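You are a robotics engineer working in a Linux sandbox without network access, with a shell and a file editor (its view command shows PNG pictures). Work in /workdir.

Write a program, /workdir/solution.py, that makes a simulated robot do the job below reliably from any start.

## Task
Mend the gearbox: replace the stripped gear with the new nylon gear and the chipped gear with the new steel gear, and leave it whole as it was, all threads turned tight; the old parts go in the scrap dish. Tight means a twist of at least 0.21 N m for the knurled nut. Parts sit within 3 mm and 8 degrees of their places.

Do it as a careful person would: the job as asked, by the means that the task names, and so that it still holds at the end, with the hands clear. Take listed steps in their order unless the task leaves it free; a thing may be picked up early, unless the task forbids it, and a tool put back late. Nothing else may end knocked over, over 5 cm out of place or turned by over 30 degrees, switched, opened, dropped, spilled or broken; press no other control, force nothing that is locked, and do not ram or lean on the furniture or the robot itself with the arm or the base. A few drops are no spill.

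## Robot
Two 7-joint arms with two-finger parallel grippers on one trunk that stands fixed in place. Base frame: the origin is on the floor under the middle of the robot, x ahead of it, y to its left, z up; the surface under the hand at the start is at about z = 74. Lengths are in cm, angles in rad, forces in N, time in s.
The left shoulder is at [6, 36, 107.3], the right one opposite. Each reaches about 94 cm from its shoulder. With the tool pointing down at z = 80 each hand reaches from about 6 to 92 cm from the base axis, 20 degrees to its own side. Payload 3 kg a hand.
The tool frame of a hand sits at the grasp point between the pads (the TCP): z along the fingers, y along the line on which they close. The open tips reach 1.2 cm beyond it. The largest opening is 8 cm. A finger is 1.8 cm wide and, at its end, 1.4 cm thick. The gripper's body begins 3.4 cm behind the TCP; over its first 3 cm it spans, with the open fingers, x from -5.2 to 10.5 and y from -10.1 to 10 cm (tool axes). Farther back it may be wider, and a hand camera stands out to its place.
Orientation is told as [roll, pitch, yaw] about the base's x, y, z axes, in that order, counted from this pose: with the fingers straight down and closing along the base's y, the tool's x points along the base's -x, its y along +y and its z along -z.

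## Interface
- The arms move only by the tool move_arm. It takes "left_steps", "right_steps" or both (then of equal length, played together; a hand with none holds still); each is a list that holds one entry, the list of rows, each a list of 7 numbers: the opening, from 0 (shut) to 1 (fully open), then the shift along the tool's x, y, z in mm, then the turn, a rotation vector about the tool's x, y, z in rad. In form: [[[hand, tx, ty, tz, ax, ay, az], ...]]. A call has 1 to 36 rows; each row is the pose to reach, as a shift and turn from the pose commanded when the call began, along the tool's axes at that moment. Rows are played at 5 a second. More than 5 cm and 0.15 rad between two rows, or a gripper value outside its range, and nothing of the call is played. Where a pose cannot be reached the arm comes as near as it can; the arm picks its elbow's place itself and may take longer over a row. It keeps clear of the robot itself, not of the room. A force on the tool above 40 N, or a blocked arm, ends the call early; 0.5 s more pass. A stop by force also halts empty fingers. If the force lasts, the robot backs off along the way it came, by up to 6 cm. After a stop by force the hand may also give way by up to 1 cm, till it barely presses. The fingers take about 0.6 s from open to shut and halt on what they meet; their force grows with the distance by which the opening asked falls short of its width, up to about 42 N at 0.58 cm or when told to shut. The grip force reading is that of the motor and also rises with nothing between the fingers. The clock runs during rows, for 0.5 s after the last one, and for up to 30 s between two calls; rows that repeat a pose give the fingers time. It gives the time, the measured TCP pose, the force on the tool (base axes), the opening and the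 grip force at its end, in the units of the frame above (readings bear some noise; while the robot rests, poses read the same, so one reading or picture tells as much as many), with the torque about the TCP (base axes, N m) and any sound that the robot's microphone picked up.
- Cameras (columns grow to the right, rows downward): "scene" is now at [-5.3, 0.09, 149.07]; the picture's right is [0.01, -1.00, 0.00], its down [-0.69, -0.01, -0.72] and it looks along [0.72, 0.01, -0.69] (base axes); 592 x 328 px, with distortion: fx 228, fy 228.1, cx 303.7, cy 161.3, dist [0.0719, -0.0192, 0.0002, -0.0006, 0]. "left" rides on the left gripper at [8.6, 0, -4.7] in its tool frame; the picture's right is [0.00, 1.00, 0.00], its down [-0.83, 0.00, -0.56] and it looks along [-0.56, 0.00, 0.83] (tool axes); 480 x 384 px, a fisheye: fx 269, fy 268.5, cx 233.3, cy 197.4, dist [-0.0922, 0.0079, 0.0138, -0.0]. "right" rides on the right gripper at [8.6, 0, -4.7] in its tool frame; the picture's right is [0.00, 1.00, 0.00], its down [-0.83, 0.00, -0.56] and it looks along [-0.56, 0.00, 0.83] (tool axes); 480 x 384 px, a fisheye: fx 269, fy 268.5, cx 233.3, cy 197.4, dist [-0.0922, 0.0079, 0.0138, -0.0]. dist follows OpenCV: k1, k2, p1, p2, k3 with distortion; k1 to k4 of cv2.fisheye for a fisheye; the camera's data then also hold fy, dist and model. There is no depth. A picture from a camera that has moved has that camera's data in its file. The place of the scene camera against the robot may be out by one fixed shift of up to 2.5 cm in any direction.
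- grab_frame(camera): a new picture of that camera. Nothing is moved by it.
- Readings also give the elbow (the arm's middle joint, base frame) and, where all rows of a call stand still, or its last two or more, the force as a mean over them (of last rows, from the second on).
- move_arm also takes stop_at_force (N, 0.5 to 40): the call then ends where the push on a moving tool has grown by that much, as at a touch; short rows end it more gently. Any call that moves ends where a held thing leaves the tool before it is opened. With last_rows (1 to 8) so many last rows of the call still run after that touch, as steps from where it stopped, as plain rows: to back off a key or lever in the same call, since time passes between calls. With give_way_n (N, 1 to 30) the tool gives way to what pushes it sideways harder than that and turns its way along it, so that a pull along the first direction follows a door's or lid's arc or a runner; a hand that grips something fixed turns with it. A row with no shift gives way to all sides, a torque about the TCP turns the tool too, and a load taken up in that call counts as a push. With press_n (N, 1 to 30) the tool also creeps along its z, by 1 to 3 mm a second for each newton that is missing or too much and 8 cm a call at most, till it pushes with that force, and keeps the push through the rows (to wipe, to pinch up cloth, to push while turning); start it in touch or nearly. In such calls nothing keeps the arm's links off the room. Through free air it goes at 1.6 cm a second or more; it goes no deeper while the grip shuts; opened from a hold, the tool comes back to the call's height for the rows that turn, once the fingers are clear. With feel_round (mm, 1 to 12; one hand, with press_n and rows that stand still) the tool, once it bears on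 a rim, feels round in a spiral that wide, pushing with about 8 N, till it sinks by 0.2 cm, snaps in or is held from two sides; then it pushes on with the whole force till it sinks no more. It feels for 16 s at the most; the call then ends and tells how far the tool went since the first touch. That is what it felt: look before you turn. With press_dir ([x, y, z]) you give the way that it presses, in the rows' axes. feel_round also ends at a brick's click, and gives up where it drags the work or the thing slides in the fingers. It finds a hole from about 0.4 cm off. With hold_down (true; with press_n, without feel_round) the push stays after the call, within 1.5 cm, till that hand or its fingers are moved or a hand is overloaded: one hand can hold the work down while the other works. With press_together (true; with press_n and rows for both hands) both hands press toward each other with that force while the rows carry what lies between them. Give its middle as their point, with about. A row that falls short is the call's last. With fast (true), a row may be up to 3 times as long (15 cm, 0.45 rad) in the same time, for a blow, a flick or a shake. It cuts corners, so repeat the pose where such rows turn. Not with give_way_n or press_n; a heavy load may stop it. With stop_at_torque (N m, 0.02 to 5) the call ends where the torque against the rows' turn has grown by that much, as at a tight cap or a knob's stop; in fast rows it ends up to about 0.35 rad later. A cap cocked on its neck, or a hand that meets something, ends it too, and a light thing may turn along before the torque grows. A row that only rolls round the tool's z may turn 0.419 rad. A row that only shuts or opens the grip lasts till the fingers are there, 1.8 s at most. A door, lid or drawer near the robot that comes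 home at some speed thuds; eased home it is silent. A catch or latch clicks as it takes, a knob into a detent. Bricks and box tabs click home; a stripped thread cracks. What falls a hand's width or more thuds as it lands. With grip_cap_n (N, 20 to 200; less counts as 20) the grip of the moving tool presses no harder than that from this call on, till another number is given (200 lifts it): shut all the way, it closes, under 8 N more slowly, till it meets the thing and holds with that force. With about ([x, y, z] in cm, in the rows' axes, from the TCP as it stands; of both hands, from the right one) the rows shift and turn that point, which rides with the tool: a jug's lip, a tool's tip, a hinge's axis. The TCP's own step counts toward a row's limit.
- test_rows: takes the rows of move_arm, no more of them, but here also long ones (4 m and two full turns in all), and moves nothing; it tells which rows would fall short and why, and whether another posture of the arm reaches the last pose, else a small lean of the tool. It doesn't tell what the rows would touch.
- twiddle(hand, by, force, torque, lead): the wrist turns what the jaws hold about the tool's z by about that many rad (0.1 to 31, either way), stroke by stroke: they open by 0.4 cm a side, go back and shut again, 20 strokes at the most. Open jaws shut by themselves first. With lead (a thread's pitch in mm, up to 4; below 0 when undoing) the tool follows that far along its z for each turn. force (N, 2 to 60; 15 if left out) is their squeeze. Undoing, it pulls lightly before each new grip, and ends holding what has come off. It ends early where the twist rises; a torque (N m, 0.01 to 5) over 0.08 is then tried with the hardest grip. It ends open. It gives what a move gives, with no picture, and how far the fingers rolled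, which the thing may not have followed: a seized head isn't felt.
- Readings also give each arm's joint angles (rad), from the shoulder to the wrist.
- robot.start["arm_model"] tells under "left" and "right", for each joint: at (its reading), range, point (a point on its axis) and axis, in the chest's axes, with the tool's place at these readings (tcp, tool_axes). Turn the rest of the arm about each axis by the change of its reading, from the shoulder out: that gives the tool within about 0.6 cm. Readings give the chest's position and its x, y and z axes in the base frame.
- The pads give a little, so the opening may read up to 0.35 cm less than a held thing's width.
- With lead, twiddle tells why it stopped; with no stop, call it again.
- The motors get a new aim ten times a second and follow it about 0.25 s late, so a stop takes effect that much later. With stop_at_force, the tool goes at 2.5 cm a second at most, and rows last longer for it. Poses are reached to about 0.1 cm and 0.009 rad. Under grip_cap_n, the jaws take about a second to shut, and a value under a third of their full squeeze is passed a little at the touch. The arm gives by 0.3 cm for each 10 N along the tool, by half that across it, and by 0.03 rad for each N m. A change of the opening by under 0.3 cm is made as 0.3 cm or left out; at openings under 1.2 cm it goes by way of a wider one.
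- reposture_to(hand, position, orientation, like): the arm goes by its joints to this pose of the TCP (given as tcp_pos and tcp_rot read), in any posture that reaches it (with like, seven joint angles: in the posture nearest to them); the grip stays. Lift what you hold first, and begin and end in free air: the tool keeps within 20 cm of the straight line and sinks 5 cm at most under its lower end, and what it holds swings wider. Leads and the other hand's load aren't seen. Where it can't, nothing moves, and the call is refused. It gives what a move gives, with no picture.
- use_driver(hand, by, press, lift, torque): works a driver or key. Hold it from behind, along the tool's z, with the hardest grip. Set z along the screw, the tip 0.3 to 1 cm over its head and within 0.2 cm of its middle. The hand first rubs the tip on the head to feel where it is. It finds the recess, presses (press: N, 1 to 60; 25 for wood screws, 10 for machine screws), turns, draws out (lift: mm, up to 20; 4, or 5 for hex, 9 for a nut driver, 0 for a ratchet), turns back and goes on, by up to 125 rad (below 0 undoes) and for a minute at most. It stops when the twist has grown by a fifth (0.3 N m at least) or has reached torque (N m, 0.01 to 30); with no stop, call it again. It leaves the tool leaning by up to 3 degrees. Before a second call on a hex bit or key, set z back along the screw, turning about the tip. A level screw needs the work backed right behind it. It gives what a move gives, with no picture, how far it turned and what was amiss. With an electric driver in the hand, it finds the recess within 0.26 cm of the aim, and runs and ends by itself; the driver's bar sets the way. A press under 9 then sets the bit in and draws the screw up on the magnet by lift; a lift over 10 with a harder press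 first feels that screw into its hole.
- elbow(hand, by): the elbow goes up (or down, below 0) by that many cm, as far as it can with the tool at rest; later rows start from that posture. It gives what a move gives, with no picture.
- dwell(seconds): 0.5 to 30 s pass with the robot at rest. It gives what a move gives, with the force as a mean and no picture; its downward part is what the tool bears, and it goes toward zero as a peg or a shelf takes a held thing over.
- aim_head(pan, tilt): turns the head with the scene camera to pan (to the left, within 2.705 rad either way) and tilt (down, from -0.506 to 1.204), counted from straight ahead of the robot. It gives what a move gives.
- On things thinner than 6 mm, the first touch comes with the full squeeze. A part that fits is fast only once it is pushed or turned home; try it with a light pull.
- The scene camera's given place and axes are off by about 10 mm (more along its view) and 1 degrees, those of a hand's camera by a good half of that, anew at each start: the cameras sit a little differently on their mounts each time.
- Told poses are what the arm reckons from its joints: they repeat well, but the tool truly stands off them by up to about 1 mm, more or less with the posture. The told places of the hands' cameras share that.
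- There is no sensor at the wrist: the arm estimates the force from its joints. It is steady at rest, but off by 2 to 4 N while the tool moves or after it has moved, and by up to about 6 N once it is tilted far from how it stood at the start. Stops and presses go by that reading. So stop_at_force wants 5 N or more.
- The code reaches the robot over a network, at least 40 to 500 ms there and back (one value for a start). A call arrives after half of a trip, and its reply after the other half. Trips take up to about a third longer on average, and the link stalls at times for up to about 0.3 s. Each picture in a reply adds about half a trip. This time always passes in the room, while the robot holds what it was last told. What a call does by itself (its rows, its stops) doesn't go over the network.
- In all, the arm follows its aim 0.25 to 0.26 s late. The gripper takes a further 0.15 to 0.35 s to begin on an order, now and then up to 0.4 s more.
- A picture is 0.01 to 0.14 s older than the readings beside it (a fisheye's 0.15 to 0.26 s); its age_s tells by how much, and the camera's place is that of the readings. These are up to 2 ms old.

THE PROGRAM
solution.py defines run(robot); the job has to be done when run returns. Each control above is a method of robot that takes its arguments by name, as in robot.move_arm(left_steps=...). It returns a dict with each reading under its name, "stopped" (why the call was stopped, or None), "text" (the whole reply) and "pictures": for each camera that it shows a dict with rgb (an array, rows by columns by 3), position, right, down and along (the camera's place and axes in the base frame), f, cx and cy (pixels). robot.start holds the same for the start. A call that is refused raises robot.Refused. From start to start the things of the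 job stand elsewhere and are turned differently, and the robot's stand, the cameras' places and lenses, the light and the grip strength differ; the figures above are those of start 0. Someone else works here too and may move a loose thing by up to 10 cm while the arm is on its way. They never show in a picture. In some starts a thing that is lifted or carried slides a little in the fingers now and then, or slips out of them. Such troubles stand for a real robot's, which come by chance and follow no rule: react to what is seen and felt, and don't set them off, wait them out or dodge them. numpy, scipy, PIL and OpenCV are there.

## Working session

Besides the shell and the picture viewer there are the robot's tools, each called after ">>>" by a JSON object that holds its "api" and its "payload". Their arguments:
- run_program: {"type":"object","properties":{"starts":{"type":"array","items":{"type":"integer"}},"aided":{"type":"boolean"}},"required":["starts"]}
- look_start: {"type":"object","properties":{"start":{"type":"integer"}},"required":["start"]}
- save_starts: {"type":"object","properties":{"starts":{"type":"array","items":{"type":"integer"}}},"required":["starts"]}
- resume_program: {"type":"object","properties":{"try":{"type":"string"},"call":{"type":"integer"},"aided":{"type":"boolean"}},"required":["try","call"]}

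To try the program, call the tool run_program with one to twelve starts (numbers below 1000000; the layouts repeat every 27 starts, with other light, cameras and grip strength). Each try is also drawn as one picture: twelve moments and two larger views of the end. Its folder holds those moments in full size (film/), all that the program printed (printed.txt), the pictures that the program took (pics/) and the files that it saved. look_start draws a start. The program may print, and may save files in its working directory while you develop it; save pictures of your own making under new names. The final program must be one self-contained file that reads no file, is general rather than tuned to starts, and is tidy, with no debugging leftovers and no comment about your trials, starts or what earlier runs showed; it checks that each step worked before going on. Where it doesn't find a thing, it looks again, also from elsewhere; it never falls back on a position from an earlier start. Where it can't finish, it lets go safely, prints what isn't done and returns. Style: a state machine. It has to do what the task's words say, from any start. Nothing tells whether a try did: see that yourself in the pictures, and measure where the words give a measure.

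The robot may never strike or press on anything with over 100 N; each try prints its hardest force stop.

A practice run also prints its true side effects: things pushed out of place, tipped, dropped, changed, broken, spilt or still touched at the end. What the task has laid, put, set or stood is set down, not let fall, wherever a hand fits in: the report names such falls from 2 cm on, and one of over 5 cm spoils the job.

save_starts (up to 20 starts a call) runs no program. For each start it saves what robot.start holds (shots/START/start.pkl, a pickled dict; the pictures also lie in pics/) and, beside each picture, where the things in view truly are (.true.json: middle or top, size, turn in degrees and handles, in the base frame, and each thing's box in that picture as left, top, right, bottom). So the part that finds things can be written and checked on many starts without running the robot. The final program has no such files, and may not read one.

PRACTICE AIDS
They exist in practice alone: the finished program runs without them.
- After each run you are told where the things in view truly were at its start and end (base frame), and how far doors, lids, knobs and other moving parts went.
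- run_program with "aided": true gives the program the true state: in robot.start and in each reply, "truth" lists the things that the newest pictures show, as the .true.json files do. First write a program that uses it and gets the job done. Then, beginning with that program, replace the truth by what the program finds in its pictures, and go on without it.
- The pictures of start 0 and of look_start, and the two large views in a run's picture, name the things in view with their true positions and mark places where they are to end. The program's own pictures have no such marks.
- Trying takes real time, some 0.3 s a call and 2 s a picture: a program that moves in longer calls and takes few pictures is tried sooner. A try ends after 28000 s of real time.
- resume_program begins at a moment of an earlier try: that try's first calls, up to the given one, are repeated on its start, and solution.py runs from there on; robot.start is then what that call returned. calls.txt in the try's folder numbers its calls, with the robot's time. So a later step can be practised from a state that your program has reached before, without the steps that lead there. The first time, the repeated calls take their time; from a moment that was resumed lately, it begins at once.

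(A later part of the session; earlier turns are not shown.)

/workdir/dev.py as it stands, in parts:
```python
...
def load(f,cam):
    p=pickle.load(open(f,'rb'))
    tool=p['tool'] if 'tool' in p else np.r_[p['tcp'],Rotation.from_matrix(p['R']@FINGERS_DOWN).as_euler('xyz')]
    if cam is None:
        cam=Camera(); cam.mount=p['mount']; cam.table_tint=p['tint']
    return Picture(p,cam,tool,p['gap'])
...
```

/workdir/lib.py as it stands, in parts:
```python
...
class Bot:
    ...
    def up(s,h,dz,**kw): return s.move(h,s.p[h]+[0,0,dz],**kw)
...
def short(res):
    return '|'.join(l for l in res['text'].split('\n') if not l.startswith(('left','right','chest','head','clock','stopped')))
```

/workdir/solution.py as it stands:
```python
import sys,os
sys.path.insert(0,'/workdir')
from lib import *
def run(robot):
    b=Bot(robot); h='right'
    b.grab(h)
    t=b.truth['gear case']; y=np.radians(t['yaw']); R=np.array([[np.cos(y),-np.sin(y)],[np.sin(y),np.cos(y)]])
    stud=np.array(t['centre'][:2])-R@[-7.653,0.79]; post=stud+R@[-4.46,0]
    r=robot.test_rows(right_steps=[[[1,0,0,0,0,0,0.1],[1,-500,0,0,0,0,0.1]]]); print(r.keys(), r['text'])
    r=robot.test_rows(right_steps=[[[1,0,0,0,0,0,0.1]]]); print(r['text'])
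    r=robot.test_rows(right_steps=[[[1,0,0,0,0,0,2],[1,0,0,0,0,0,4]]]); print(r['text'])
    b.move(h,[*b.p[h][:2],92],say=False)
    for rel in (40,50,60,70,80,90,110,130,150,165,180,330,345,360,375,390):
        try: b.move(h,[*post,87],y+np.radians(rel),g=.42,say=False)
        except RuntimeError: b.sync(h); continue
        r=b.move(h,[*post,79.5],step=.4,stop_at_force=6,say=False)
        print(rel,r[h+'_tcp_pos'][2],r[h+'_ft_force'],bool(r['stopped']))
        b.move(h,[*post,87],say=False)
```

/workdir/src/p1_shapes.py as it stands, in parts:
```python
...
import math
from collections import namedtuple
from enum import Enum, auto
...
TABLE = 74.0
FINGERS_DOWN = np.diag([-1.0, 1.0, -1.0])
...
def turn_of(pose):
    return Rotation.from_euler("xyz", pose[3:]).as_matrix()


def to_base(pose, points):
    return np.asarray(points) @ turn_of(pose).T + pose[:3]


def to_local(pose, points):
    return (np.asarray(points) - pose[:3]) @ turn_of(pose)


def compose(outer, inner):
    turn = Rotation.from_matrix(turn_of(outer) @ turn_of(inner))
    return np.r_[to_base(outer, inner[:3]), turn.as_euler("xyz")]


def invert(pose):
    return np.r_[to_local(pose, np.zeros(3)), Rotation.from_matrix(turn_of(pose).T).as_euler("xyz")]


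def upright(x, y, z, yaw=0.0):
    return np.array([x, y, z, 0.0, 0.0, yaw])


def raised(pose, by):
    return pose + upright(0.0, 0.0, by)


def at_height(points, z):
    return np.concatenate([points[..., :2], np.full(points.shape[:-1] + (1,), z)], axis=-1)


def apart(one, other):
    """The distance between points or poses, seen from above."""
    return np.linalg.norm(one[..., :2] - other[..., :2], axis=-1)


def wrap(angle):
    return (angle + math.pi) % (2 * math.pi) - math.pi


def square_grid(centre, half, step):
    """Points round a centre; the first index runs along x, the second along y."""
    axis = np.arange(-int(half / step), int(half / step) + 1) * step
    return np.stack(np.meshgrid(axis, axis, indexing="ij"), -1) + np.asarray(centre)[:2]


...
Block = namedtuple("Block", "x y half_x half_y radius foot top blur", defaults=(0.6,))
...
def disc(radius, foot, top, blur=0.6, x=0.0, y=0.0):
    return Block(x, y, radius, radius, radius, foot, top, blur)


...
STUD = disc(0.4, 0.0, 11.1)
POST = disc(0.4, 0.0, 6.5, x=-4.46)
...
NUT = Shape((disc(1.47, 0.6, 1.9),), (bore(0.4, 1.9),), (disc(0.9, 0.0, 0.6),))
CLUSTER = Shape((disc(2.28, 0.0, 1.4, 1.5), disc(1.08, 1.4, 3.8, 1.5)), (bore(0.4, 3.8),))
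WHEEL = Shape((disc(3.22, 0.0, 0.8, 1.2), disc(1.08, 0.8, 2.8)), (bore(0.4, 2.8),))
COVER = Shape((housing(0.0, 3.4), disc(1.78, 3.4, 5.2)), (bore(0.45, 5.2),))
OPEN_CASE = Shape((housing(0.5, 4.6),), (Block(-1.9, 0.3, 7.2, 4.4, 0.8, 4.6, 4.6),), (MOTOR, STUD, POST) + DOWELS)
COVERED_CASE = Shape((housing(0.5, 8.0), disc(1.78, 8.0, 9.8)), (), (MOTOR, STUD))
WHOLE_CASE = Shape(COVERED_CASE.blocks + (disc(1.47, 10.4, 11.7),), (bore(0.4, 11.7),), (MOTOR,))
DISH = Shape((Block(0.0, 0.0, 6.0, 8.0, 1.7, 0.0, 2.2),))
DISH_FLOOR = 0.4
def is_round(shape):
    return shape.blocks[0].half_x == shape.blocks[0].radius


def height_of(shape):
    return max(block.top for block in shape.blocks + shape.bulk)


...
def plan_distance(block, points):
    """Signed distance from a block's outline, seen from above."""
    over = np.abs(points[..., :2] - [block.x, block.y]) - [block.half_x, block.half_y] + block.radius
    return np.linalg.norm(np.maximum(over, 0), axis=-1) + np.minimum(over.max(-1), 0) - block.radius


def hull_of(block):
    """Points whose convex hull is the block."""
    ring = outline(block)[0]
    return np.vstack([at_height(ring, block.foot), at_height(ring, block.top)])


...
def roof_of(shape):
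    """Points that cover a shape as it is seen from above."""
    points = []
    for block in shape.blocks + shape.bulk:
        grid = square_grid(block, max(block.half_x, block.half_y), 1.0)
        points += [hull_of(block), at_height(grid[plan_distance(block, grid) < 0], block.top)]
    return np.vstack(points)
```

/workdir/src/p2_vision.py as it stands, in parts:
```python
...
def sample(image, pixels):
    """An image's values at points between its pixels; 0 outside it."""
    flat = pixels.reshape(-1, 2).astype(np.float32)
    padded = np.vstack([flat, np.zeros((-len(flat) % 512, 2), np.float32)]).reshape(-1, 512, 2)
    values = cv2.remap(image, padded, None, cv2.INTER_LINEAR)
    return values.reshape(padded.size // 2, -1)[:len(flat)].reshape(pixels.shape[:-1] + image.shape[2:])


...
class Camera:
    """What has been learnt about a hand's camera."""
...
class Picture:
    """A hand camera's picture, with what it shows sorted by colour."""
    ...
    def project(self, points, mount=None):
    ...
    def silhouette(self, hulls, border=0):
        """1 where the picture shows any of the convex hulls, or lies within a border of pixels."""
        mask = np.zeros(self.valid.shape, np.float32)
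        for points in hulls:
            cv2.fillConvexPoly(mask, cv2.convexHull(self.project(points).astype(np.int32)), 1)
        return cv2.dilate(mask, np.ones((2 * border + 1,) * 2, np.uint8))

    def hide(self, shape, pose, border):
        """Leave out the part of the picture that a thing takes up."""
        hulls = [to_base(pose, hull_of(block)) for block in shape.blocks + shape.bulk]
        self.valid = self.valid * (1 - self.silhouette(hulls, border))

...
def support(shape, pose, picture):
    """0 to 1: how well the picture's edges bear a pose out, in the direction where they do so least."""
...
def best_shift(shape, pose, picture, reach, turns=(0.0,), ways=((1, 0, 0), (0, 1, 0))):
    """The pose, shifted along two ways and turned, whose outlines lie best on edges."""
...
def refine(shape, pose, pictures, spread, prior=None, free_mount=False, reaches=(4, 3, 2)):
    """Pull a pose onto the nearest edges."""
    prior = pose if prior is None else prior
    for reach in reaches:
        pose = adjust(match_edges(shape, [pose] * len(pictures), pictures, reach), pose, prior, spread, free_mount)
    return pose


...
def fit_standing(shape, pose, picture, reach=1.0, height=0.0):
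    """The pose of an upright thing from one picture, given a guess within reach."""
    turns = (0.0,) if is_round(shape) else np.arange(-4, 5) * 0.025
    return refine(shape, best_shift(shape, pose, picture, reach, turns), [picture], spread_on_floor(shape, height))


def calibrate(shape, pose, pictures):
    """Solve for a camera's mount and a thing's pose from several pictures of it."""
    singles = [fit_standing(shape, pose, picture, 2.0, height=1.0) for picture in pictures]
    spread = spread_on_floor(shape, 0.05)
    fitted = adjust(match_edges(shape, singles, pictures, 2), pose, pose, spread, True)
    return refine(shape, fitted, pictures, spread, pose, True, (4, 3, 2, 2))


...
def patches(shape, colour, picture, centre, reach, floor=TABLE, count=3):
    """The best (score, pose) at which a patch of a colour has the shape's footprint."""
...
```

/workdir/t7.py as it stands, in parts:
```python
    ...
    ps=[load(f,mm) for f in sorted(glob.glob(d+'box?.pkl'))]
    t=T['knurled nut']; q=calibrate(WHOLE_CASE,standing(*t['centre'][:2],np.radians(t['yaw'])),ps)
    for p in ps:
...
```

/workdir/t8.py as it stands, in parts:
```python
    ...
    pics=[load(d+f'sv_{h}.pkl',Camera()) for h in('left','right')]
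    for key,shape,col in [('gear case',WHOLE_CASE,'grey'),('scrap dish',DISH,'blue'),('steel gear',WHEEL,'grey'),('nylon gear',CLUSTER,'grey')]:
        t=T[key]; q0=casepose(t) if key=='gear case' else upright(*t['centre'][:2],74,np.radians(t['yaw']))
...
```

```bash
cd /workdir && cat > src/p3_hand.py <<'EOF'
from p2_vision import *  #DEV

# ---------------------------------------------------------------- things

class Setback(Exception):
    """A step didn't go as meant; it may be tried again."""


class Thing:
    """Something in the room: where it was last seen and what carries it."""

    def __init__(self, name, shape, colour):
        self.name = name
        self.shape = shape
        self.colour = colour
        self.base = None  # the case, the dish or a hand; None on the table
        self.place = None  # the pose in the base's axes; None while it is missing

    @property
    def pose(self):
        return self.place if self.base is None else compose(self.base.pose, self.place)

    def rest_on(self, base, pose):
        self.base = base
        self.place = pose if base is None else compose(invert(base.pose), pose)


class Part(Thing):
    """A piece of the gearbox.

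    It is gripped hold above its foot, where it is width wide. seat is its place in
    the case, and it meets its pin with its foot entry above the table.
    """

    def __init__(self, name, shape, colour, hold, width, seat, entry):
        super().__init__(name, shape, colour)
        self.hold = hold
        self.width = width
        self.seat = seat
        self.entry = entry


# ---------------------------------------------------------------- hands

ROW_SHIFT = 3.0
ROW_TURN = 0.125
ROWS_PER_CALL = 24
FULL_OPENING = 8.0
ARM_LENGTH = 71.2  # shoulder to wrist, all but stretched
WRIST_OFFSET = np.array([8.8, 20.7])  # from the TCP back and up to the wrist, fingers down
WRIST_RANGE = 1.75
BODY = Block(-2.65, 0.0, 7.85, 10.1, 3.0, 3.4, 6.4)


def steps_between(start, end, shift=ROW_SHIFT):
    """Poses on the straight way from start to end, one for each row."""
    change = end - start
    count = math.ceil(max(np.linalg.norm(change[:3]) / shift, np.linalg.norm(change[3:]) / ROW_TURN, 1))
    return [start + change * (k + 1) / count for k in range(count)]


def gripper_blocks(gap):
    """The room that a gripper takes up."""
    fingers = [(0.75, 0.75, -1.2), (1.6, 1.0, 0.3), (2.8, 1.8, 1.8)]
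    return [BODY] + [Block(0.0, side * (gap / 2 + out), 1.0, half, 0.2, foot, BODY.foot)
                     for side in (-1, 1) for out, half, foot in fingers]


class Hand:
    """One arm with its gripper and camera. Its yaw is counted on past a half turn, as the wrist is wound."""

    def __init__(self, robot, side):
        self.robot = robot
        self.side = side
        self.sign = 1 if side == "left" else -1
        self.shoulder = np.array([6.0, 36.0 * self.sign, 107.3])
        self.home = upright(35.0, 31.0 * self.sign, 104.0)
        self.camera = Camera()
        self.calibrated_on = set()
        self.load = None
        self.opening = FULL_OPENING
        self._read(robot.start)

    def _read(self, reply):
        joints = reply[self.side + "_joint angles"]
        wound = self.sign * (joints[6] - joints[0] - joints[2])
        self.pose = np.r_[reply[self.side + "_tcp_pos"], reply[self.side + "_tcp_rot"]]
        self.pose[5] = wound + wrap(self.pose[5] - wound)
        self.gap = reply[self.side + "_finger_gap"]

    def _call(self, control, **arguments):
        try:
            reply = control(**arguments)
        except self.robot.Refused as refusal:
            raise Setback(f"the {self.side} arm refused a call: {refusal}") from None
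        self._read(reply)
        return reply

    def stretch(self, pose):
        return float(apart(pose, self.shoulder))

    def bearing(self, pose):
        return math.atan2(pose[1] - self.shoulder[1], pose[0] - self.shoulder[0])

    def can_reach(self, pose):
        wrist = np.hypot(self.stretch(pose) - WRIST_OFFSET[0], pose[2] + WRIST_OFFSET[1] - self.shoulder[2])
        return wrist < ARM_LENGTH and abs(pose[5] - self.bearing(pose)) < WRIST_RANGE

    def pose_for(self, part_pose, yaw):
        """The hand's pose, at about that yaw, that puts its load at part_pose."""
        if is_round(self.load.shape):
            part_pose = upright(*part_pose[:3], yaw + self.load.place[5])
        pose = compose(part_pose, invert(self.load.place))
        pose[5] = yaw + wrap(pose[5] - yaw)
        return pose

    def play(self, poses, **options):
        """Go through poses, one to a row. Tells why it was stopped, or None."""
        for first in range(0, len(poses), ROWS_PER_CALL):
            axes = turn_of(self.pose) @ FINGERS_DOWN
            rows = [[self.opening / FULL_OPENING, *(10 * (pose[:3] - self.pose[:3]) @ axes).tolist(),
                     *Rotation.from_matrix(axes.T @ turn_of(pose) @ FINGERS_DOWN).as_rotvec().tolist()]
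                    for pose in poses[first:first + ROWS_PER_CALL]]
            stopped = self._call(self.robot.move_arm, **{self.side + "_steps": [rows]}, **options)["stopped"]
            self._check_load()
            if stopped:
                return stopped
        return None

    def _check_load(self):
        part = self.load
        if part and self.gap < part.width - 0.7:
            part.rest_on(None, upright(*part.pose[:2], TABLE, part.pose[5]))
            self.load = None
            raise Setback(f"the {part.name} slipped out of the fingers")

    def follow(self, waypoints, shift=ROW_SHIFT):
        """Move through free air, straight from each waypoint to the next."""
        poses = [self.pose]
        for waypoint in waypoints:
            poses += steps_between(poses[-1], waypoint, shift)
        stopped = self.play(poses[1:] + poses[-1:])
        error = self.pose - poses[-1]
        if stopped or np.linalg.norm(error[:3]) > 1.0 or np.abs(error[3:]).max() > 0.1:
            raise Setback(f"the {self.side} hand didn't get to its aim: {stopped or 'out of reach'}")

    def settle(self, pose):
        """Go to a pose nearby and correct what the arm falls short."""
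        for _ in range(3):
            self.follow([pose], shift=1.5)
            if np.linalg.norm(self.pose[:3] - pose[:3]) < 0.06:
                break

    def probe(self, pose, force):
        """Move slowly to a pose, or till the push grows by a force. Tells how far short it ended."""
        self.play(steps_between(self.pose, pose, 0.3), stop_at_force=force)
        return float(np.linalg.norm(self.pose[:3] - pose[:3]))

    def feel_down(self):
        """Press the load down, feeling round for its pin."""
        self.play([self.pose] * 3, press_n=8, feel_round=4)

    def set_opening(self, opening):
        self.opening = opening
        self.play([self.pose] * 4)

    def take(self, part, pose):
        self.opening = 0.0
        self.load = part
        part.rest_on(self, pose)

    def release(self, base, pose, opening):
        self.load.rest_on(base, pose)
        self.load = None
        self.set_opening(opening)

    def twiddle(self, **arguments):
        """Turn what lies between the fingers. Tells why it was stopped, or ""."""
        stopped = self._call(self.robot.twiddle, hand=self.side, **arguments)["stopped"]
        self.opening = min(self.gap, FULL_OPENING)
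        return stopped or ""

    def picture(self):
        data = self.robot.grab_frame(camera=self.side)["pictures"][self.side]
        return Picture(data, self.camera, self.pose, self.gap)
EOF
cat > src/p4_scene.py <<'EOF'
from p3_hand import *  #DEV

# ---------------------------------------------------------------- the table and what is on it

WORK_CENTRE = np.array([62.0, 0.0])
WORK_RADIUS = 60.0
SURE_SUPPORT = 0.65
LEAST_SUPPORT = 0.5


class Case(Thing):
    """The gear case, whose looks depend on what is fitted to it."""

    def __init__(self, cover, nut):
        self.cover, self.nut = cover, nut
        self.name, self.colour, self.base, self.place = "gear case", "grey", None, None

    @property
    def shape(self):
        if self.cover.base is not self:
            return OPEN_CASE
        return WHOLE_CASE if self.nut.base is self else COVERED_CASE


class Scene:
    """All that is known about the things and the free table between them."""

    def __init__(self):
        cluster = dict(hold=3.1, width=2.15, seat=upright(POST.x, POST.y, 3.0), entry=POST.top)
        wheel = dict(hold=3.25, width=2.15, seat=upright(0, 0, 4.7), entry=STUD.top)
        self.nut = Part("knurled nut", NUT, "gold", 1.5, 2.9, upright(0, 0, 9.8), STUD.top)
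        self.cover = Part("cover", COVER, "grey", 4.9, 3.55, upright(0, 0, 4.6), STUD.top)
        self.chipped = Part("chipped gear", WHEEL, "grey", **wheel)
        self.stripped = Part("stripped gear", CLUSTER, "gold", **cluster)
        self.nylon = Part("nylon gear", CLUSTER, "grey", **cluster)
        self.steel = Part("steel gear", WHEEL, "grey", **wheel)
        self.case = Case(self.cover, self.nut)
        self.dish = Thing("scrap dish", DISH, "blue")
        for part in (self.nut, self.cover, self.chipped, self.stripped):
            part.base, part.place = self.case, part.seat
        self.things = [self.case, self.dish, self.steel, self.nylon, self.cover, self.nut, self.chipped, self.stripped]
        self.grid = square_grid(WORK_CENTRE, 80.0, 1.0)
        self.bare = np.zeros(self.grid.shape[:2], bool)
        self.covered = np.zeros(self.grid.shape[:2], bool)

    def known(self, but=()):
        """The things whose places are known and that are in no hand."""
        return [thing for thing in self.things
                if thing not in but and not isinstance(thing.base, Hand) and thing.place is not None
                and (thing.base is None or thing.base.place is not None)]

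    def roofs(self, but=()):
        points = [to_base(thing.pose, roof_of(thing.shape)) for thing in self.known(but)]
        return np.vstack(points + [np.zeros((1, 3))])

    # -- finding things

    def spot(self, thing, pictures, centre, reach):
        """Look for a thing that stands on the table or in the dish. Tells whether it was found."""
        slack = 0.0 if pictures[0].camera.mount.any() else 1.0
        best, best_merit = None, 0.0
        for picture in pictures:
            for score, guess in patches(thing.shape, thing.colour, picture, centre, reach):
                if score < (0.6 if is_round(thing.shape) else 0.4) or self._taken(thing, guess):
                    continue
                guess[2] = self.floor_at(thing, guess)
                pose = fit_standing(thing.shape, guess, picture, 1.3, slack)
                backing = support(thing.shape, pose, picture)
                if backing > LEAST_SUPPORT and backing * score ** 2 > best_merit:
                    best, best_merit = upright(*pose[:2], guess[2], pose[5]), backing * score ** 2
        if best is not None:
            thing.rest_on(self.dish if best[2] > TABLE else None, best)
        return best is not None

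    def track(self, thing, picture):
        """Bring a thing's place up to date from a close picture. Tells whether it was found."""
        if picture.camera.mount.any():
            pose = fit_standing(thing.shape, thing.pose, picture)
            if support(thing.shape, pose, picture) > SURE_SUPPORT:
                thing.rest_on(thing.base, pose)
                return True
        return self.spot(thing, [picture], thing.pose, 14.0)

    def _taken(self, thing, pose):
        """Whether a pose lies on another thing of the same colour."""
        others = [other for other in self.known(but=[thing]) if other.colour == thing.colour and other.base is not thing]
        return any(plan_distance(block, to_local(other.pose, pose[:3])) < 0
                   for other in others for block in other.shape.blocks + other.shape.bulk)

    def floor_at(self, thing, pose):
        in_dish = (isinstance(thing, Part) and self.dish.place is not None
                   and plan_distance(DISH.blocks[0], to_local(self.dish.pose, pose[:3])) < -1.0)
        return TABLE + DISH_FLOOR * in_dish

    # -- free room

    def map_table(self, picture):
        """Note where a picture shows bare table, and where things that aren't the job's."""
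        pixels = picture.project(at_height(self.grid, TABLE))
        own = picture.silhouette([to_base(thing.pose, roof_of(thing.shape)) for thing in self.known()], border=8)
        self.bare |= sample(picture.colours["wood"] * picture.valid, pixels) > 0.8
        self.covered |= sample(picture.colours["grey"] * picture.valid * (1 - own), pixels) > 0.8

    def _distance_map(self, blocked):
        free, blocked = (cv2.distanceTransform(mask.astype(np.uint8), cv2.DIST_L2, 5) for mask in (~blocked, blocked))
        return free - blocked

    def leeway(self, pose):
        """How far a gripper's body stays from walls and other tall things, seen from above."""
        tall = cv2.morphologyEx((self.covered & ~self.bare).astype(np.uint8), cv2.MORPH_OPEN, np.ones((5, 5)))
        cells = to_base(pose, hull_of(BODY))[:, :2] - self.grid[0, 0]
        return float(sample(self._distance_map(tall > 0), cells[:, ::-1]).min())

    def room_on_table(self, but):
        """For each grid point, the distance to the nearest thing or edge of the table."""
        blocked = ~self.bare
        cells = np.rint(self.roofs(but)[:, :2] - self.grid[0, 0]).astype(int).clip(0, len(blocked) - 1)
        blocked[cells[:, 0], cells[:, 1]] = True
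        return self._distance_map(blocked)


def clear_height(blocks, pose, roofs, margin):
    """The least z at which blocks that ride with an upright pose pass over all the roofs."""
    local = to_local(upright(*pose[:2], 0.0, pose[5]), roofs)
    return max(local[plan_distance(block, local) < margin, 2].max(initial=TABLE) - block.foot for block in blocks)


def carried_blocks(hand):
    """The room that a hand takes up with its load."""
    blocks = gripper_blocks(max(hand.gap, hand.opening))
    if hand.load:
        radius = np.linalg.norm(roof_of(hand.load.shape)[:, :2], axis=1).max()
        blocks.append(disc(radius, hand.load.place[2], 0.0))
    return blocks
EOF
cat > src/p5_job.py <<'EOF'
from p4_scene import *  #DEV

# ---------------------------------------------------------------- handling

EASY_STRETCH = 77.5
LOOK_HEIGHT = 10.0
FINGER_ROOM = 1.3
YAWS = np.arange(-24, 25) * math.pi / 36
# Far views: x, y (towards the hand's own side), z and yaw.
FAR_VIEWS = [(54, 22, 114, 0.0), (62, 4, 112, -0.4), (42, 26, 110, 0.3), (66, 26, 110, 0.0)]
# Views for calibrating a camera: height over the grip and turn off the bearing.
NEAR_VIEWS = [(13.0, 0.0), (9.0, 0.9), (9.0, -0.9), (4.5, 0.0)]
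HELD_SPREAD = np.array([0.4, 0.1, 0.4, 0.01, 0.06, 0.0])


class Handler:
    """Looks at things, picks them up and puts them down, with whichever hand reaches."""

    def __init__(self, robot, scene):
        self.scene = scene
        self.hands = [Hand(robot, "left"), Hand(robot, "right")]

    # -- moving about

    def travel(self, hand, aim):
        """Go to a pose, passing low over what lies between."""
        way = [hand.pose] + steps_between(hand.pose, aim, 2.5)
        blocks, roofs = carried_blocks(hand), self.scene.roofs()
        lowest = TABLE + 3.0 - min(block.foot for block in blocks) if hand.load else TABLE + 14.5
        heights = np.array([max(clear_height(blocks, pose, roofs, 4.0) + 1.5, lowest) for pose in way])
        heights[[0, -1]] = np.maximum(heights[[0, -1]], [hand.pose[2], aim[2]])
        rows = np.arange(len(way))
        heights = (heights - 1.5 * np.abs(rows[:, None] - rows)).max(1)
        hand.follow([np.r_[pose[:2], z, pose[3:]] for pose, z in zip(way, heights)][heights[0] < hand.pose[2] + 0.3:]
                    + [aim] * int(heights[-1] > aim[2]))

    def go_home(self, hand):
        if np.abs(hand.pose - hand.home).max() > 1.0:
            self.travel(hand, hand.home)

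    def use(self, hand):
        """Get the other hand out of the way."""
        for other in self.hands:
            if other is not hand:
                self.go_home(other)
        return hand

    def nearest_hand(self, *poses):
        return min(self.hands, key=lambda hand: max(hand.stretch(pose) for pose in poses))

    def serves(self, hand, pose):
        return hand.stretch(pose) < EASY_STRETCH or hand is self.nearest_hand(pose)

    def viewpoint(self, hand, point, height, yaw):
        """A pose over a point, drawn back as far as reach and tall things ask."""
        pose = upright(*point[:2], point[2] + height, yaw)
        back = upright(*(hand.shoulder[:2] * [1.0, 0.7] - pose[:2]), 0.0)
        back /= np.linalg.norm(back)
        views = [pose + back * k for k in np.arange(0.0, 30.0, 0.5)]
        return next((view for view in views if hand.can_reach(view) and self.scene.leeway(view) > -1.0), views[-1])

    # -- looking

    def survey(self, things):
        """Look over the table from one place after another till the things are found."""
        missing = list(things)
        for x, y, z, yaw in FAR_VIEWS:
            pictures = []
            for hand in self.hands:
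                if not hand.load:
                    self.travel(self.use(hand), upright(x, y * hand.sign, z, yaw * hand.sign))
                    pictures.append(hand.picture())
            missing = [thing for thing in missing if not self.scene.spot(thing, pictures, WORK_CENTRE, WORK_RADIUS)]
            if not missing:
                for picture in pictures:
                    self.scene.map_table(picture)
                return
        raise Setback("can't find the " + " and the ".join(thing.name for thing in missing))

    def grip_point(self, thing):
        """The point of a thing over which a hand hovers to look at it."""
        height = thing.hold if isinstance(thing, Part) else height_of(thing.shape)
        return raised(thing.pose, height)

    def clear_picture(self, hand):
        picture = hand.picture()
        if hand.load:
            self.measure_grip(hand, picture)
            picture.hide(hand.load.shape, hand.load.pose, border=5)
        return picture

    def look_at(self, hand, thing, yaw=None, height=LOOK_HEIGHT):
        """Find a thing's exact place from close above it; gives the picture."""
        yaw = hand.bearing(thing.pose) if yaw is None else yaw
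        for _ in range(4):
            before = thing.pose
            self.travel(hand, self.viewpoint(hand, self.grip_point(thing), height, yaw))
            picture = self.clear_picture(hand)
            if not self.scene.track(thing, picture):
                self.look_round(hand, thing)
            elif not hand.load and not hand.calibrated_on & {thing, self.scene.case} and (
                    thing is self.scene.case or not hand.calibrated_on):
                self.calibrate_on(hand, thing)
            elif apart(before, thing.pose) < 1.5:
                return picture
            if not self.serves(hand, thing.pose) and thing is not self.scene.dish:
                raise Setback(f"the {thing.name} has moved out of reach")
        raise Setback(f"can't get a steady look at the {thing.name}")

    def look_round(self, hand, thing):
        """Look for a thing that isn't where it was, first from higher up."""
        for forward, turn in ((5.0, 0.0), (0.0, 0.8), (0.0, -0.8)):
            point = upright(*thing.pose[:2], TABLE) + upright(forward, 0.0, 0.0)
            self.travel(hand, self.viewpoint(hand, point, 30.0, hand.bearing(point) + turn))
            if self.scene.spot(thing, [self.clear_picture(hand)], thing.pose, 22.0):
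                return
        self.survey([thing])
        self.use(hand)

    def calibrate_on(self, hand, thing):
        """Learn how a camera sits on its mount by looking at a thing from several sides."""
        pictures = []
        for height, turn in NEAR_VIEWS:
            self.travel(hand, self.viewpoint(hand, self.grip_point(thing), height, hand.bearing(thing.pose) + turn))
            pictures.append(hand.picture())
        mount = hand.camera.mount
        pose = calibrate(thing.shape, thing.pose, pictures)
        if min(support(thing.shape, pose, picture) for picture in pictures) < LEAST_SUPPORT:
            hand.camera.mount = mount
            return
        thing.rest_on(thing.base, upright(*pose[:2], thing.pose[2], pose[5]))
        hand.calibrated_on.add(thing)

    def measure_grip(self, hand, picture):
        """Find how the load sits between the fingers now."""
        part = hand.load
        spread = HELD_SPREAD + upright(0, 0, 0, 0.0 if is_round(part.shape) else 0.1)
        prior = compose(hand.pose, part.place)
        guess = best_shift(part.shape, prior, picture, 0.8, ways=turn_of(hand.pose).T[[0, 2]])
        pose = refine(part.shape, guess, [picture], spread, prior)
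        if support(part.shape, pose, picture) > LEAST_SUPPORT:
            part.rest_on(hand, pose)

    # -- choosing how and where

    def choose_yaw(self, hand, part, pose, base):
        """The yaw at which a hand best gets at a part that is, or is to be, at a pose."""
        scene = self.scene
        roofs = scene.roofs(but=[part])
        blocks = gripper_blocks(part.width + FINGER_ROOM)

        def cost(yaw):
            grasp = upright(*pose[:2], pose[2] + part.hold, yaw)
            if not hand.can_reach(grasp):
                return math.inf
            total = abs(yaw - hand.bearing(pose)) + 0.5 * max(0.0, 3.0 - scene.leeway(grasp))
            across = abs(wrap(yaw - scene.case.pose[5]))
            if part is scene.cover:
                total += 3.0 * abs(math.cos(yaw - pose[5])) + 10.0 * (abs(
                    wrap(yaw + scene.case.pose[5] - pose[5] - hand.bearing(scene.case.pose))) > WRIST_RANGE - 0.1)
            elif base is scene.case and part is not scene.nut:
                # Only at these angles do the finger links and the palm pass the stud and the other gear.
                total += 100.0 * (abs(across - math.pi / 4) > 0.15 and across < 2.4)
            if base is not scene.case:
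                total += sum(weight * (clear_height(blocks, grasp, roofs, margin) > grasp[2] - 0.3)
                             for margin, weight in ((0.0, 100.0), (0.5, 3.0), (1.5, 1.0)))
            return total

        yaw = min(hand.bearing(pose) + YAWS, key=cost)
        if cost(yaw) == math.inf:
            raise Setback(f"the {hand.side} hand can't reach the {part.name}'s place")
        return yaw

    def free_spot(self, part, hands, towards=None):
        """A place on the table for a part, near to it and in easy reach of the hands."""
        scene = self.scene
        block = part.shape.blocks[0]
        room = scene.room_on_table(but=[part]) - math.hypot(block.half_x, block.half_y)
        cost = apart(scene.grid, part.pose) + 8.0 * np.maximum(0.0, 6.0 - room) + 1000.0 * (room < 1.5)
        if towards is not None:
            cost += apart(scene.grid, towards)
        for hand in self.hands:
            if hand in hands:
                stretch = apart(scene.grid, hand.shoulder)
                cost += 8.0 * (np.maximum(0.0, stretch - 68.0) + np.maximum(0.0, 38.0 - stretch))
            if hands != [hand]:
                cost += 8.0 * np.maximum(0.0, 30.0 - apart(scene.grid, hand.home))
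        for other in scene.known(but=[part]):
            if other.base is None and other is not scene.dish:
                cost += 8.0 * np.maximum(0.0, 13.0 - apart(scene.grid, other.pose))
        centre = upright(*scene.grid.reshape(-1, 2)[cost.argmin()], TABLE, part.pose[5])
        return compose(centre, upright(-block.x, -block.y, 0.0))

    def dish_spot(self, hand, part):
        """A place on the dish's floor that is clear of its walls and of what lies in it."""
        dish = self.scene.dish
        grid = at_height(square_grid((0, 0), 8.0, 0.25).reshape(-1, 2), DISH_FLOOR)
        room = -plan_distance(DISH.blocks[0], grid) - 0.3
        others = [other for other in self.scene.known(but=[part]) if other.base is dish]
        for other in others:
            room = np.minimum(room, apart(grid, other.place) - other.shape.blocks[0].radius)
        points = to_base(dish.pose, grid)
        merit = 10.0 * np.minimum(room - part.shape.blocks[0].radius, 1.1) - 0.05 * apart(points, hand.shoulder)
        if not others:
            merit += np.abs(grid[:, 1]) - np.abs(grid[:, 0])
        return upright(*points[merit.argmax()])

    # -- picking and placing

    def reach_for(self, hand, part):
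        """Bring the open fingers round a part."""
        scene = self.scene
        landmark = scene.case if part.base is scene.case else part
        hand.opening = FULL_OPENING
        self.look_at(hand, landmark, self.choose_yaw(hand, part, part.pose, part.base))
        grasp = upright(*self.grip_point(part)[:3], self.choose_yaw(hand, part, part.pose, part.base))
        hand.opening = part.width + FINGER_ROOM
        self.travel(hand, raised(grasp, 4.0))
        hand.settle(raised(grasp, height_of(part.shape) - part.hold + 2.0))
        if hand.probe(grasp, force=8) > 0.35:
            raise Setback(f"something is in the way at the {part.name}")

    def pick(self, hand, part):
        self.reach_for(hand, part)
        pose = part.pose
        hand.set_opening(0.0)
        if abs(hand.gap - part.width) > 0.4:
            hand.set_opening(part.width + FINGER_ROOM)
            raise Setback(f"the fingers missed the {part.name}")
        self.lift(hand, part, pose)

    def lift(self, hand, part, pose):
        """Draw a part that the fingers hold straight up, off its pin if it is on one."""
        rise = part.entry + TABLE - pose[2] + 0.5 if part.base is self.scene.case else 1.5
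        hand.take(part, pose)
        part.place[1] = 0.0
        self.measure_grip(hand, hand.picture())
        if hand.probe(raised(hand.pose, max(rise, 1.5)), force=25) > 0.8:
            raise Setback(f"the {part.name} is stuck")

    def set_down(self, hand, pose, base):
        """Stand the load on the table or in the dish."""
        part = hand.load
        yaw = self.carrying_yaw(hand, pose, base)
        self.travel(hand, hand.pose_for(raised(pose, 3.0), yaw))
        self.measure_grip(hand, hand.picture())
        hand.settle(hand.pose_for(raised(pose, 0.8), yaw))
        hand.probe(hand.pose_for(raised(pose, -0.6), yaw), force=6)
        if part.pose[2] > pose[2] + 0.45:
            raise Setback(f"something is in the way under the {part.name}")
        hand.release(base, upright(*part.pose[:2], pose[2], part.pose[5]), part.width + FINGER_ROOM)

    def carrying_yaw(self, hand, pose, base):
        if is_round(hand.load.shape):
            return self.choose_yaw(hand, hand.load, pose, base)
        bearing = hand.bearing(pose)
        return bearing + wrap(pose[5] - hand.load.place[5] - bearing)

    def thread_on(self, hand):
        """Slide the load down its pin; tells how far it stays above its seat."""
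        part, case = hand.load, self.scene.case
        yaw = self.carrying_yaw(hand, compose(case.pose, part.seat), case)
        self.look_at(hand, case, yaw, height=STUD.top + 2.5 - part.place[2] - height_of(case.shape))
        seat = compose(case.pose, part.seat)
        yaw = self.carrying_yaw(hand, seat, case)
        self.travel(hand, hand.pose_for(raised(seat, STUD.top + 1.5 - part.seat[2]), yaw))
        hand.settle(hand.pose_for(raised(seat, part.entry + 0.6 - part.seat[2]), yaw))
        hand.feel_down()
        return part.pose[2] - seat[2]

    def fetch(self, part, base):
        """Pick a part up and give the hand that holds it, or pass it on over the table and give None."""
        scene = self.scene
        goal = base.pose if base else part.pose
        hand = part.base if isinstance(part.base, Hand) else None
        if hand is None:
            able = [hand for hand in self.hands if self.serves(hand, part.pose) and self.serves(hand, goal)]
            hand = self.use(min(able or self.hands, key=lambda hand: max(
                hand.stretch(part.pose), hand.stretch(goal) * bool(able))))
            if able and base is scene.case:
                self.look_at(hand, base)
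            self.pick(hand, part)
        if base is None or self.serves(hand, goal):
            return hand
        self.set_down(hand, self.free_spot(part, self.hands, goal), None)
        return None


# ---------------------------------------------------------------- the job

THREAD_PITCH = 1.25
TIGHT_TORQUE = 0.3
MOST_SETBACKS = 6


class State(Enum):
    SURVEY = auto()
    REMOVE_NUT = auto()
    REMOVE_COVER = auto()
    SCRAP_CHIPPED_GEAR = auto()
    SCRAP_STRIPPED_GEAR = auto()
    FIT_NYLON_GEAR = auto()
    FIT_STEEL_GEAR = auto()
    FIT_COVER = auto()
    START_NUT = auto()
    TIGHTEN_NUT = auto()
    INSPECT = auto()
    DONE = auto()


class Job:
    """The state machine. Each state's method does its step, checks it and gives the next state."""

    def __init__(self, robot):
        self.scene = Scene()
        self.handler = Handler(robot, self.scene)

    def run(self):
        state, setbacks = State.SURVEY, Counter()
        while state is not State.DONE and setbacks[state] < MOST_SETBACKS:
            try:
                state = getattr(self, state.name.lower())()
            except Setback as setback:
                print(f"{state.name}: {setback}")
                setbacks[state] += 1
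        self.finish()
        if state is State.DONE:
            print("The gearbox is mended.")
        else:
            print("Not done:", ", ".join(step.name for step in State if state.value <= step.value < State.DONE.value))

    def finish(self):
        """Set down whatever is held and take the hands clear."""
        for hand in self.handler.hands:
            for _ in range(3):
                try:
                    if hand.load:
                        self.park(hand)
                    self.handler.go_home(hand)
                    break
                except Setback as setback:
                    print(f"clearing up: {setback}")

    def park(self, hand):
        self.handler.set_down(hand, self.handler.free_spot(hand.load, [hand]), None)

    def survey(self):
        scene = self.scene
        self.handler.survey([scene.case, scene.dish, scene.steel, scene.nylon])
        return State.REMOVE_NUT

    def remove_nut(self):
        scene, nut = self.scene, self.scene.nut
        if nut.base is scene.case:
            hand = self.handler.use(self.handler.nearest_hand(nut.pose))
            self.handler.reach_for(hand, nut)
            for _ in range(6):
                if "come off" in hand.twiddle(by=-20, force=30, lead=-THREAD_PITCH):
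                    break
                self.recentre(hand)
            else:
                raise Setback("the nut doesn't come off")
            self.handler.lift(hand, nut, raised(hand.pose, -nut.hold))
        if isinstance(nut.base, Hand):
            self.park(nut.base)
        return State.REMOVE_COVER

    def recentre(self, hand):
        """Stand the open hand upright over the stud again after it has turned the nut."""
        hand.settle(upright(*self.scene.case.pose[:2], hand.pose[2], hand.pose[5]))

    def remove_cover(self):
        cover = self.scene.cover
        if cover.base is not None:
            self.park(self.handler.fetch(cover, None))
        return State.SCRAP_CHIPPED_GEAR

    def scrap(self, gear):
        dish = self.scene.dish
        while gear.base is not dish:
            hand = self.handler.fetch(gear, dish)
            if hand:
                self.handler.look_at(hand, dish, height=14.0)
                self.handler.set_down(hand, self.handler.dish_spot(hand, gear), dish)

    def scrap_chipped_gear(self):
        self.scrap(self.scene.chipped)
        return State.SCRAP_STRIPPED_GEAR

    def scrap_stripped_gear(self):
        self.scrap(self.scene.stripped)
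        return State.FIT_NYLON_GEAR

    def fit(self, part, slack=0.45):
        case = self.scene.case
        while part.base is not case:
            hand = self.handler.fetch(part, case)
            if hand:
                proud = self.handler.thread_on(hand)
                if proud > slack:
                    raise Setback(f"the {part.name} stopped {proud:.1f} cm above its seat")
                hand.release(case, compose(case.pose, part.seat), part.width + FINGER_ROOM)

    def fit_nylon_gear(self):
        self.fit(self.scene.nylon)
        return State.FIT_STEEL_GEAR

    def fit_steel_gear(self):
        self.fit(self.scene.steel)
        return State.FIT_COVER

    def fit_cover(self):
        self.fit(self.scene.cover)
        return State.START_NUT

    def start_nut(self):
        self.fit(self.scene.nut, slack=1.05)
        return State.TIGHTEN_NUT

    def tighten_nut(self):
        nut = self.scene.nut
        hand = min(self.handler.hands, key=lambda hand: apart(hand.pose, nut.pose))
        for _ in range(6):
            if "torque asked" in hand.twiddle(by=20, force=20, lead=THREAD_PITCH, torque=TIGHT_TORQUE):
                return State.INSPECT
            self.recentre(hand)
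        raise Setback("the nut doesn't get tight")

    def inspect(self):
        return State.DONE


def run(robot):
    Job(robot).run()
EOF
sed -i 's/from collections import namedtuple/from collections import Counter, namedtuple/' src/p1_shapes.py
cat > src/devtail.py <<'EOF'


# ======== development hooks (not part of the final program)
import pickle as _pk, time as _time, functools as _ft, traceback as _tb
np.set_printoptions(precision=2, suppress=True, linewidth=200)
_LOG = open('log.txt', 'w', buffering=1)
_S = dict(n=0, depth=0, truth={}, clock=0, pic=0)
_NAMES = {'gear case': 'gear case', 'cover': 'gearbox cover'}
def _log(*a): print('  ' * _S['depth'], *a, file=_LOG)
def _true(thing):
    t = _S['truth'].get(_NAMES.get(thing.name, thing.name))
    if not t or 'centre' not in t: return None
    y = np.radians(t['yaw']); R = np.array([[np.cos(y), -np.sin(y)], [np.sin(y), np.cos(y)]]); c = np.array(t['centre'][:2])
    if thing.name == 'gear case': c = c - R @ [-7.653, 0.79]
    if thing.name == 'cover': c = c - R @ [-1.9, 0.3]
    return np.r_[c, t['foot_top_z'][0], np.radians(t['tilt']), 0, y]
def _cmp(thing):
    if thing.place is None: return f'{thing.name} missing'
    q = thing.pose; t = _true(thing); s = f'{thing.name} on {getattr(thing.base, "name", getattr(thing.base, "side", None))} {q}'
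    if t is not None:
        s += f' ERR {q[:3] - t[:3]} tilt {t[3]:.2f}' + ('' if is_round(thing.shape) else f' yaw {wrap(q[5] - t[5]):.3f}')
    return s
class _Proxy:
    def __init__(s, r): s._r = r; s.start = r.start; s.Refused = r.Refused
    def __getattr__(s, name):
        def f(**kw):
            try: res = getattr(s._r, name)(**kw)
            except s._r.Refused as e: _log('REFUSED', name, e); raise
            _S['n'] += 1; _S['clock'] = res.get('clock', _S['clock'])
            for t in res.get('truth') or []: _S['truth'][t['name']] = t
            if name == 'grab_frame': _S['last'] = res; return res
            h = kw.get('hand') or ('left' if 'left_steps' in kw else 'right')
            extra = '|'.join(l for l in res['text'].split('\n') if not l.startswith(('left_', 'right_', 'left j', 'right j', 'chest', 'head', 'clock')))
            opts = {k: (len(v[0]) if k.endswith('steps') else v) for k, v in kw.items() if k != 'hand'}
            if h + '_tcp_pos' in res:
                _log(f"#{_S['n']} {res['clock']}", name[:4], opts, res[h + '_tcp_pos'], res[h + '_tcp_rot'], 'F', res[h + '_ft_force'], 'Tz', res[h + '_ft_torque'][2], 'g', res[h + '_finger_gap'], res[h + '_finger_force'], extra[:330])
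            else: _log(name, extra[:300])
            return res
        return f
def _wrap(cls, name, show=True):
    orig = getattr(cls, name)
    @_ft.wraps(orig)
    def f(self, *a, **k):
        args = [getattr(x, 'name', getattr(x, 'side', x)) for x in a if not isinstance(x, (Picture, list))]
        if show: _log('>', name, *args); _S['depth'] += 1
        try: out = orig(self, *a, **k)
        finally: _S['depth'] -= show
        things = [x for x in a if isinstance(x, Thing)] or [x.load for x in a if isinstance(x, Hand) and x.load and name == 'measure_grip']
        if name in ('spot', 'track', 'calibrate_on', 'measure_grip'):
            pics = [x for x in a if isinstance(x, Picture)] or next((x for x in a if isinstance(x, list)), [])
            for t in things:
                _log('=', name, out, _cmp(t), 'sup', [round(support(t.shape, t.pose, p), 2) for p in pics if t.place is not None], t.place if name == 'measure_grip' else a[0].camera.mount * [1, 1, 1, 100, 100, 100] if name == 'calibrate_on' else '')
        elif out is not None and not isinstance(out, Picture): _log('=', name, getattr(out, 'side', out))
        return out
    setattr(cls, name, f)
for _n in ('spot', 'track'): _wrap(Scene, _n, False)
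for _n in ('measure_grip', 'choose_yaw', 'free_spot', 'dish_spot'): _wrap(Handler, _n, False)
for _n in ('survey', 'look_at', 'look_round', 'calibrate_on', 'pick', 'reach_for', 'lift', 'set_down', 'thread_on'):
    if hasattr(Handler, _n): _wrap(Handler, _n)
for _s in State:
    if hasattr(Job, _s.name.lower()): _wrap(Job, _s.name.lower())
_pic = Hand.picture
def _picture(self):
    p = _pic(self); _S['pic'] += 1
    d = dict(p.lens); d.update(tool=p.tool, gap=self.gap, mount=self.camera.mount, tint=self.camera.table_tint, truth=_S['last'].get('truth'), load=self.load and (self.load.name, self.load.place))
    _pk.dump(d, open(f"v{_S['pic']:03d}.pkl", 'wb')); _log(f"#{_S['n']} picture v{_S['pic']:03d}", self.side)
    return p
Hand.picture = _picture
_init = Setback.__init__
def _setback(self, msg): _log('SETBACK', msg); Exception.__init__(self, msg)
Setback.__init__ = _setback
_run = run
def run(robot):
    try: _run(_Proxy(robot))
    except Exception:
        _log(_tb.format_exc()); raise
EOF
cat > build.py <<'EOF'
import sys,glob,re
parts=[''.join(l for l in open(f) if '#DEV' not in l).strip('\n') for f in sorted(glob.glob('/workdir/src/p*.py'))]
text='\n\n\n'.join(parts)+'\n'
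if 'dev' in sys.argv: text+=open('/workdir/src/devtail.py').read()
for f in sys.argv[2:]: text+=open(f).read()
open('/workdir/solution.py','w').write(text)
compile(text,'solution.py','exec'); print(len(text.split('\n')),'lines')
EOF
python3 build.py dev; python3 -m pyflakes solution.py 2>&1 | head
```

```text
1271 lines
python3.13: No module named pyflakes
```

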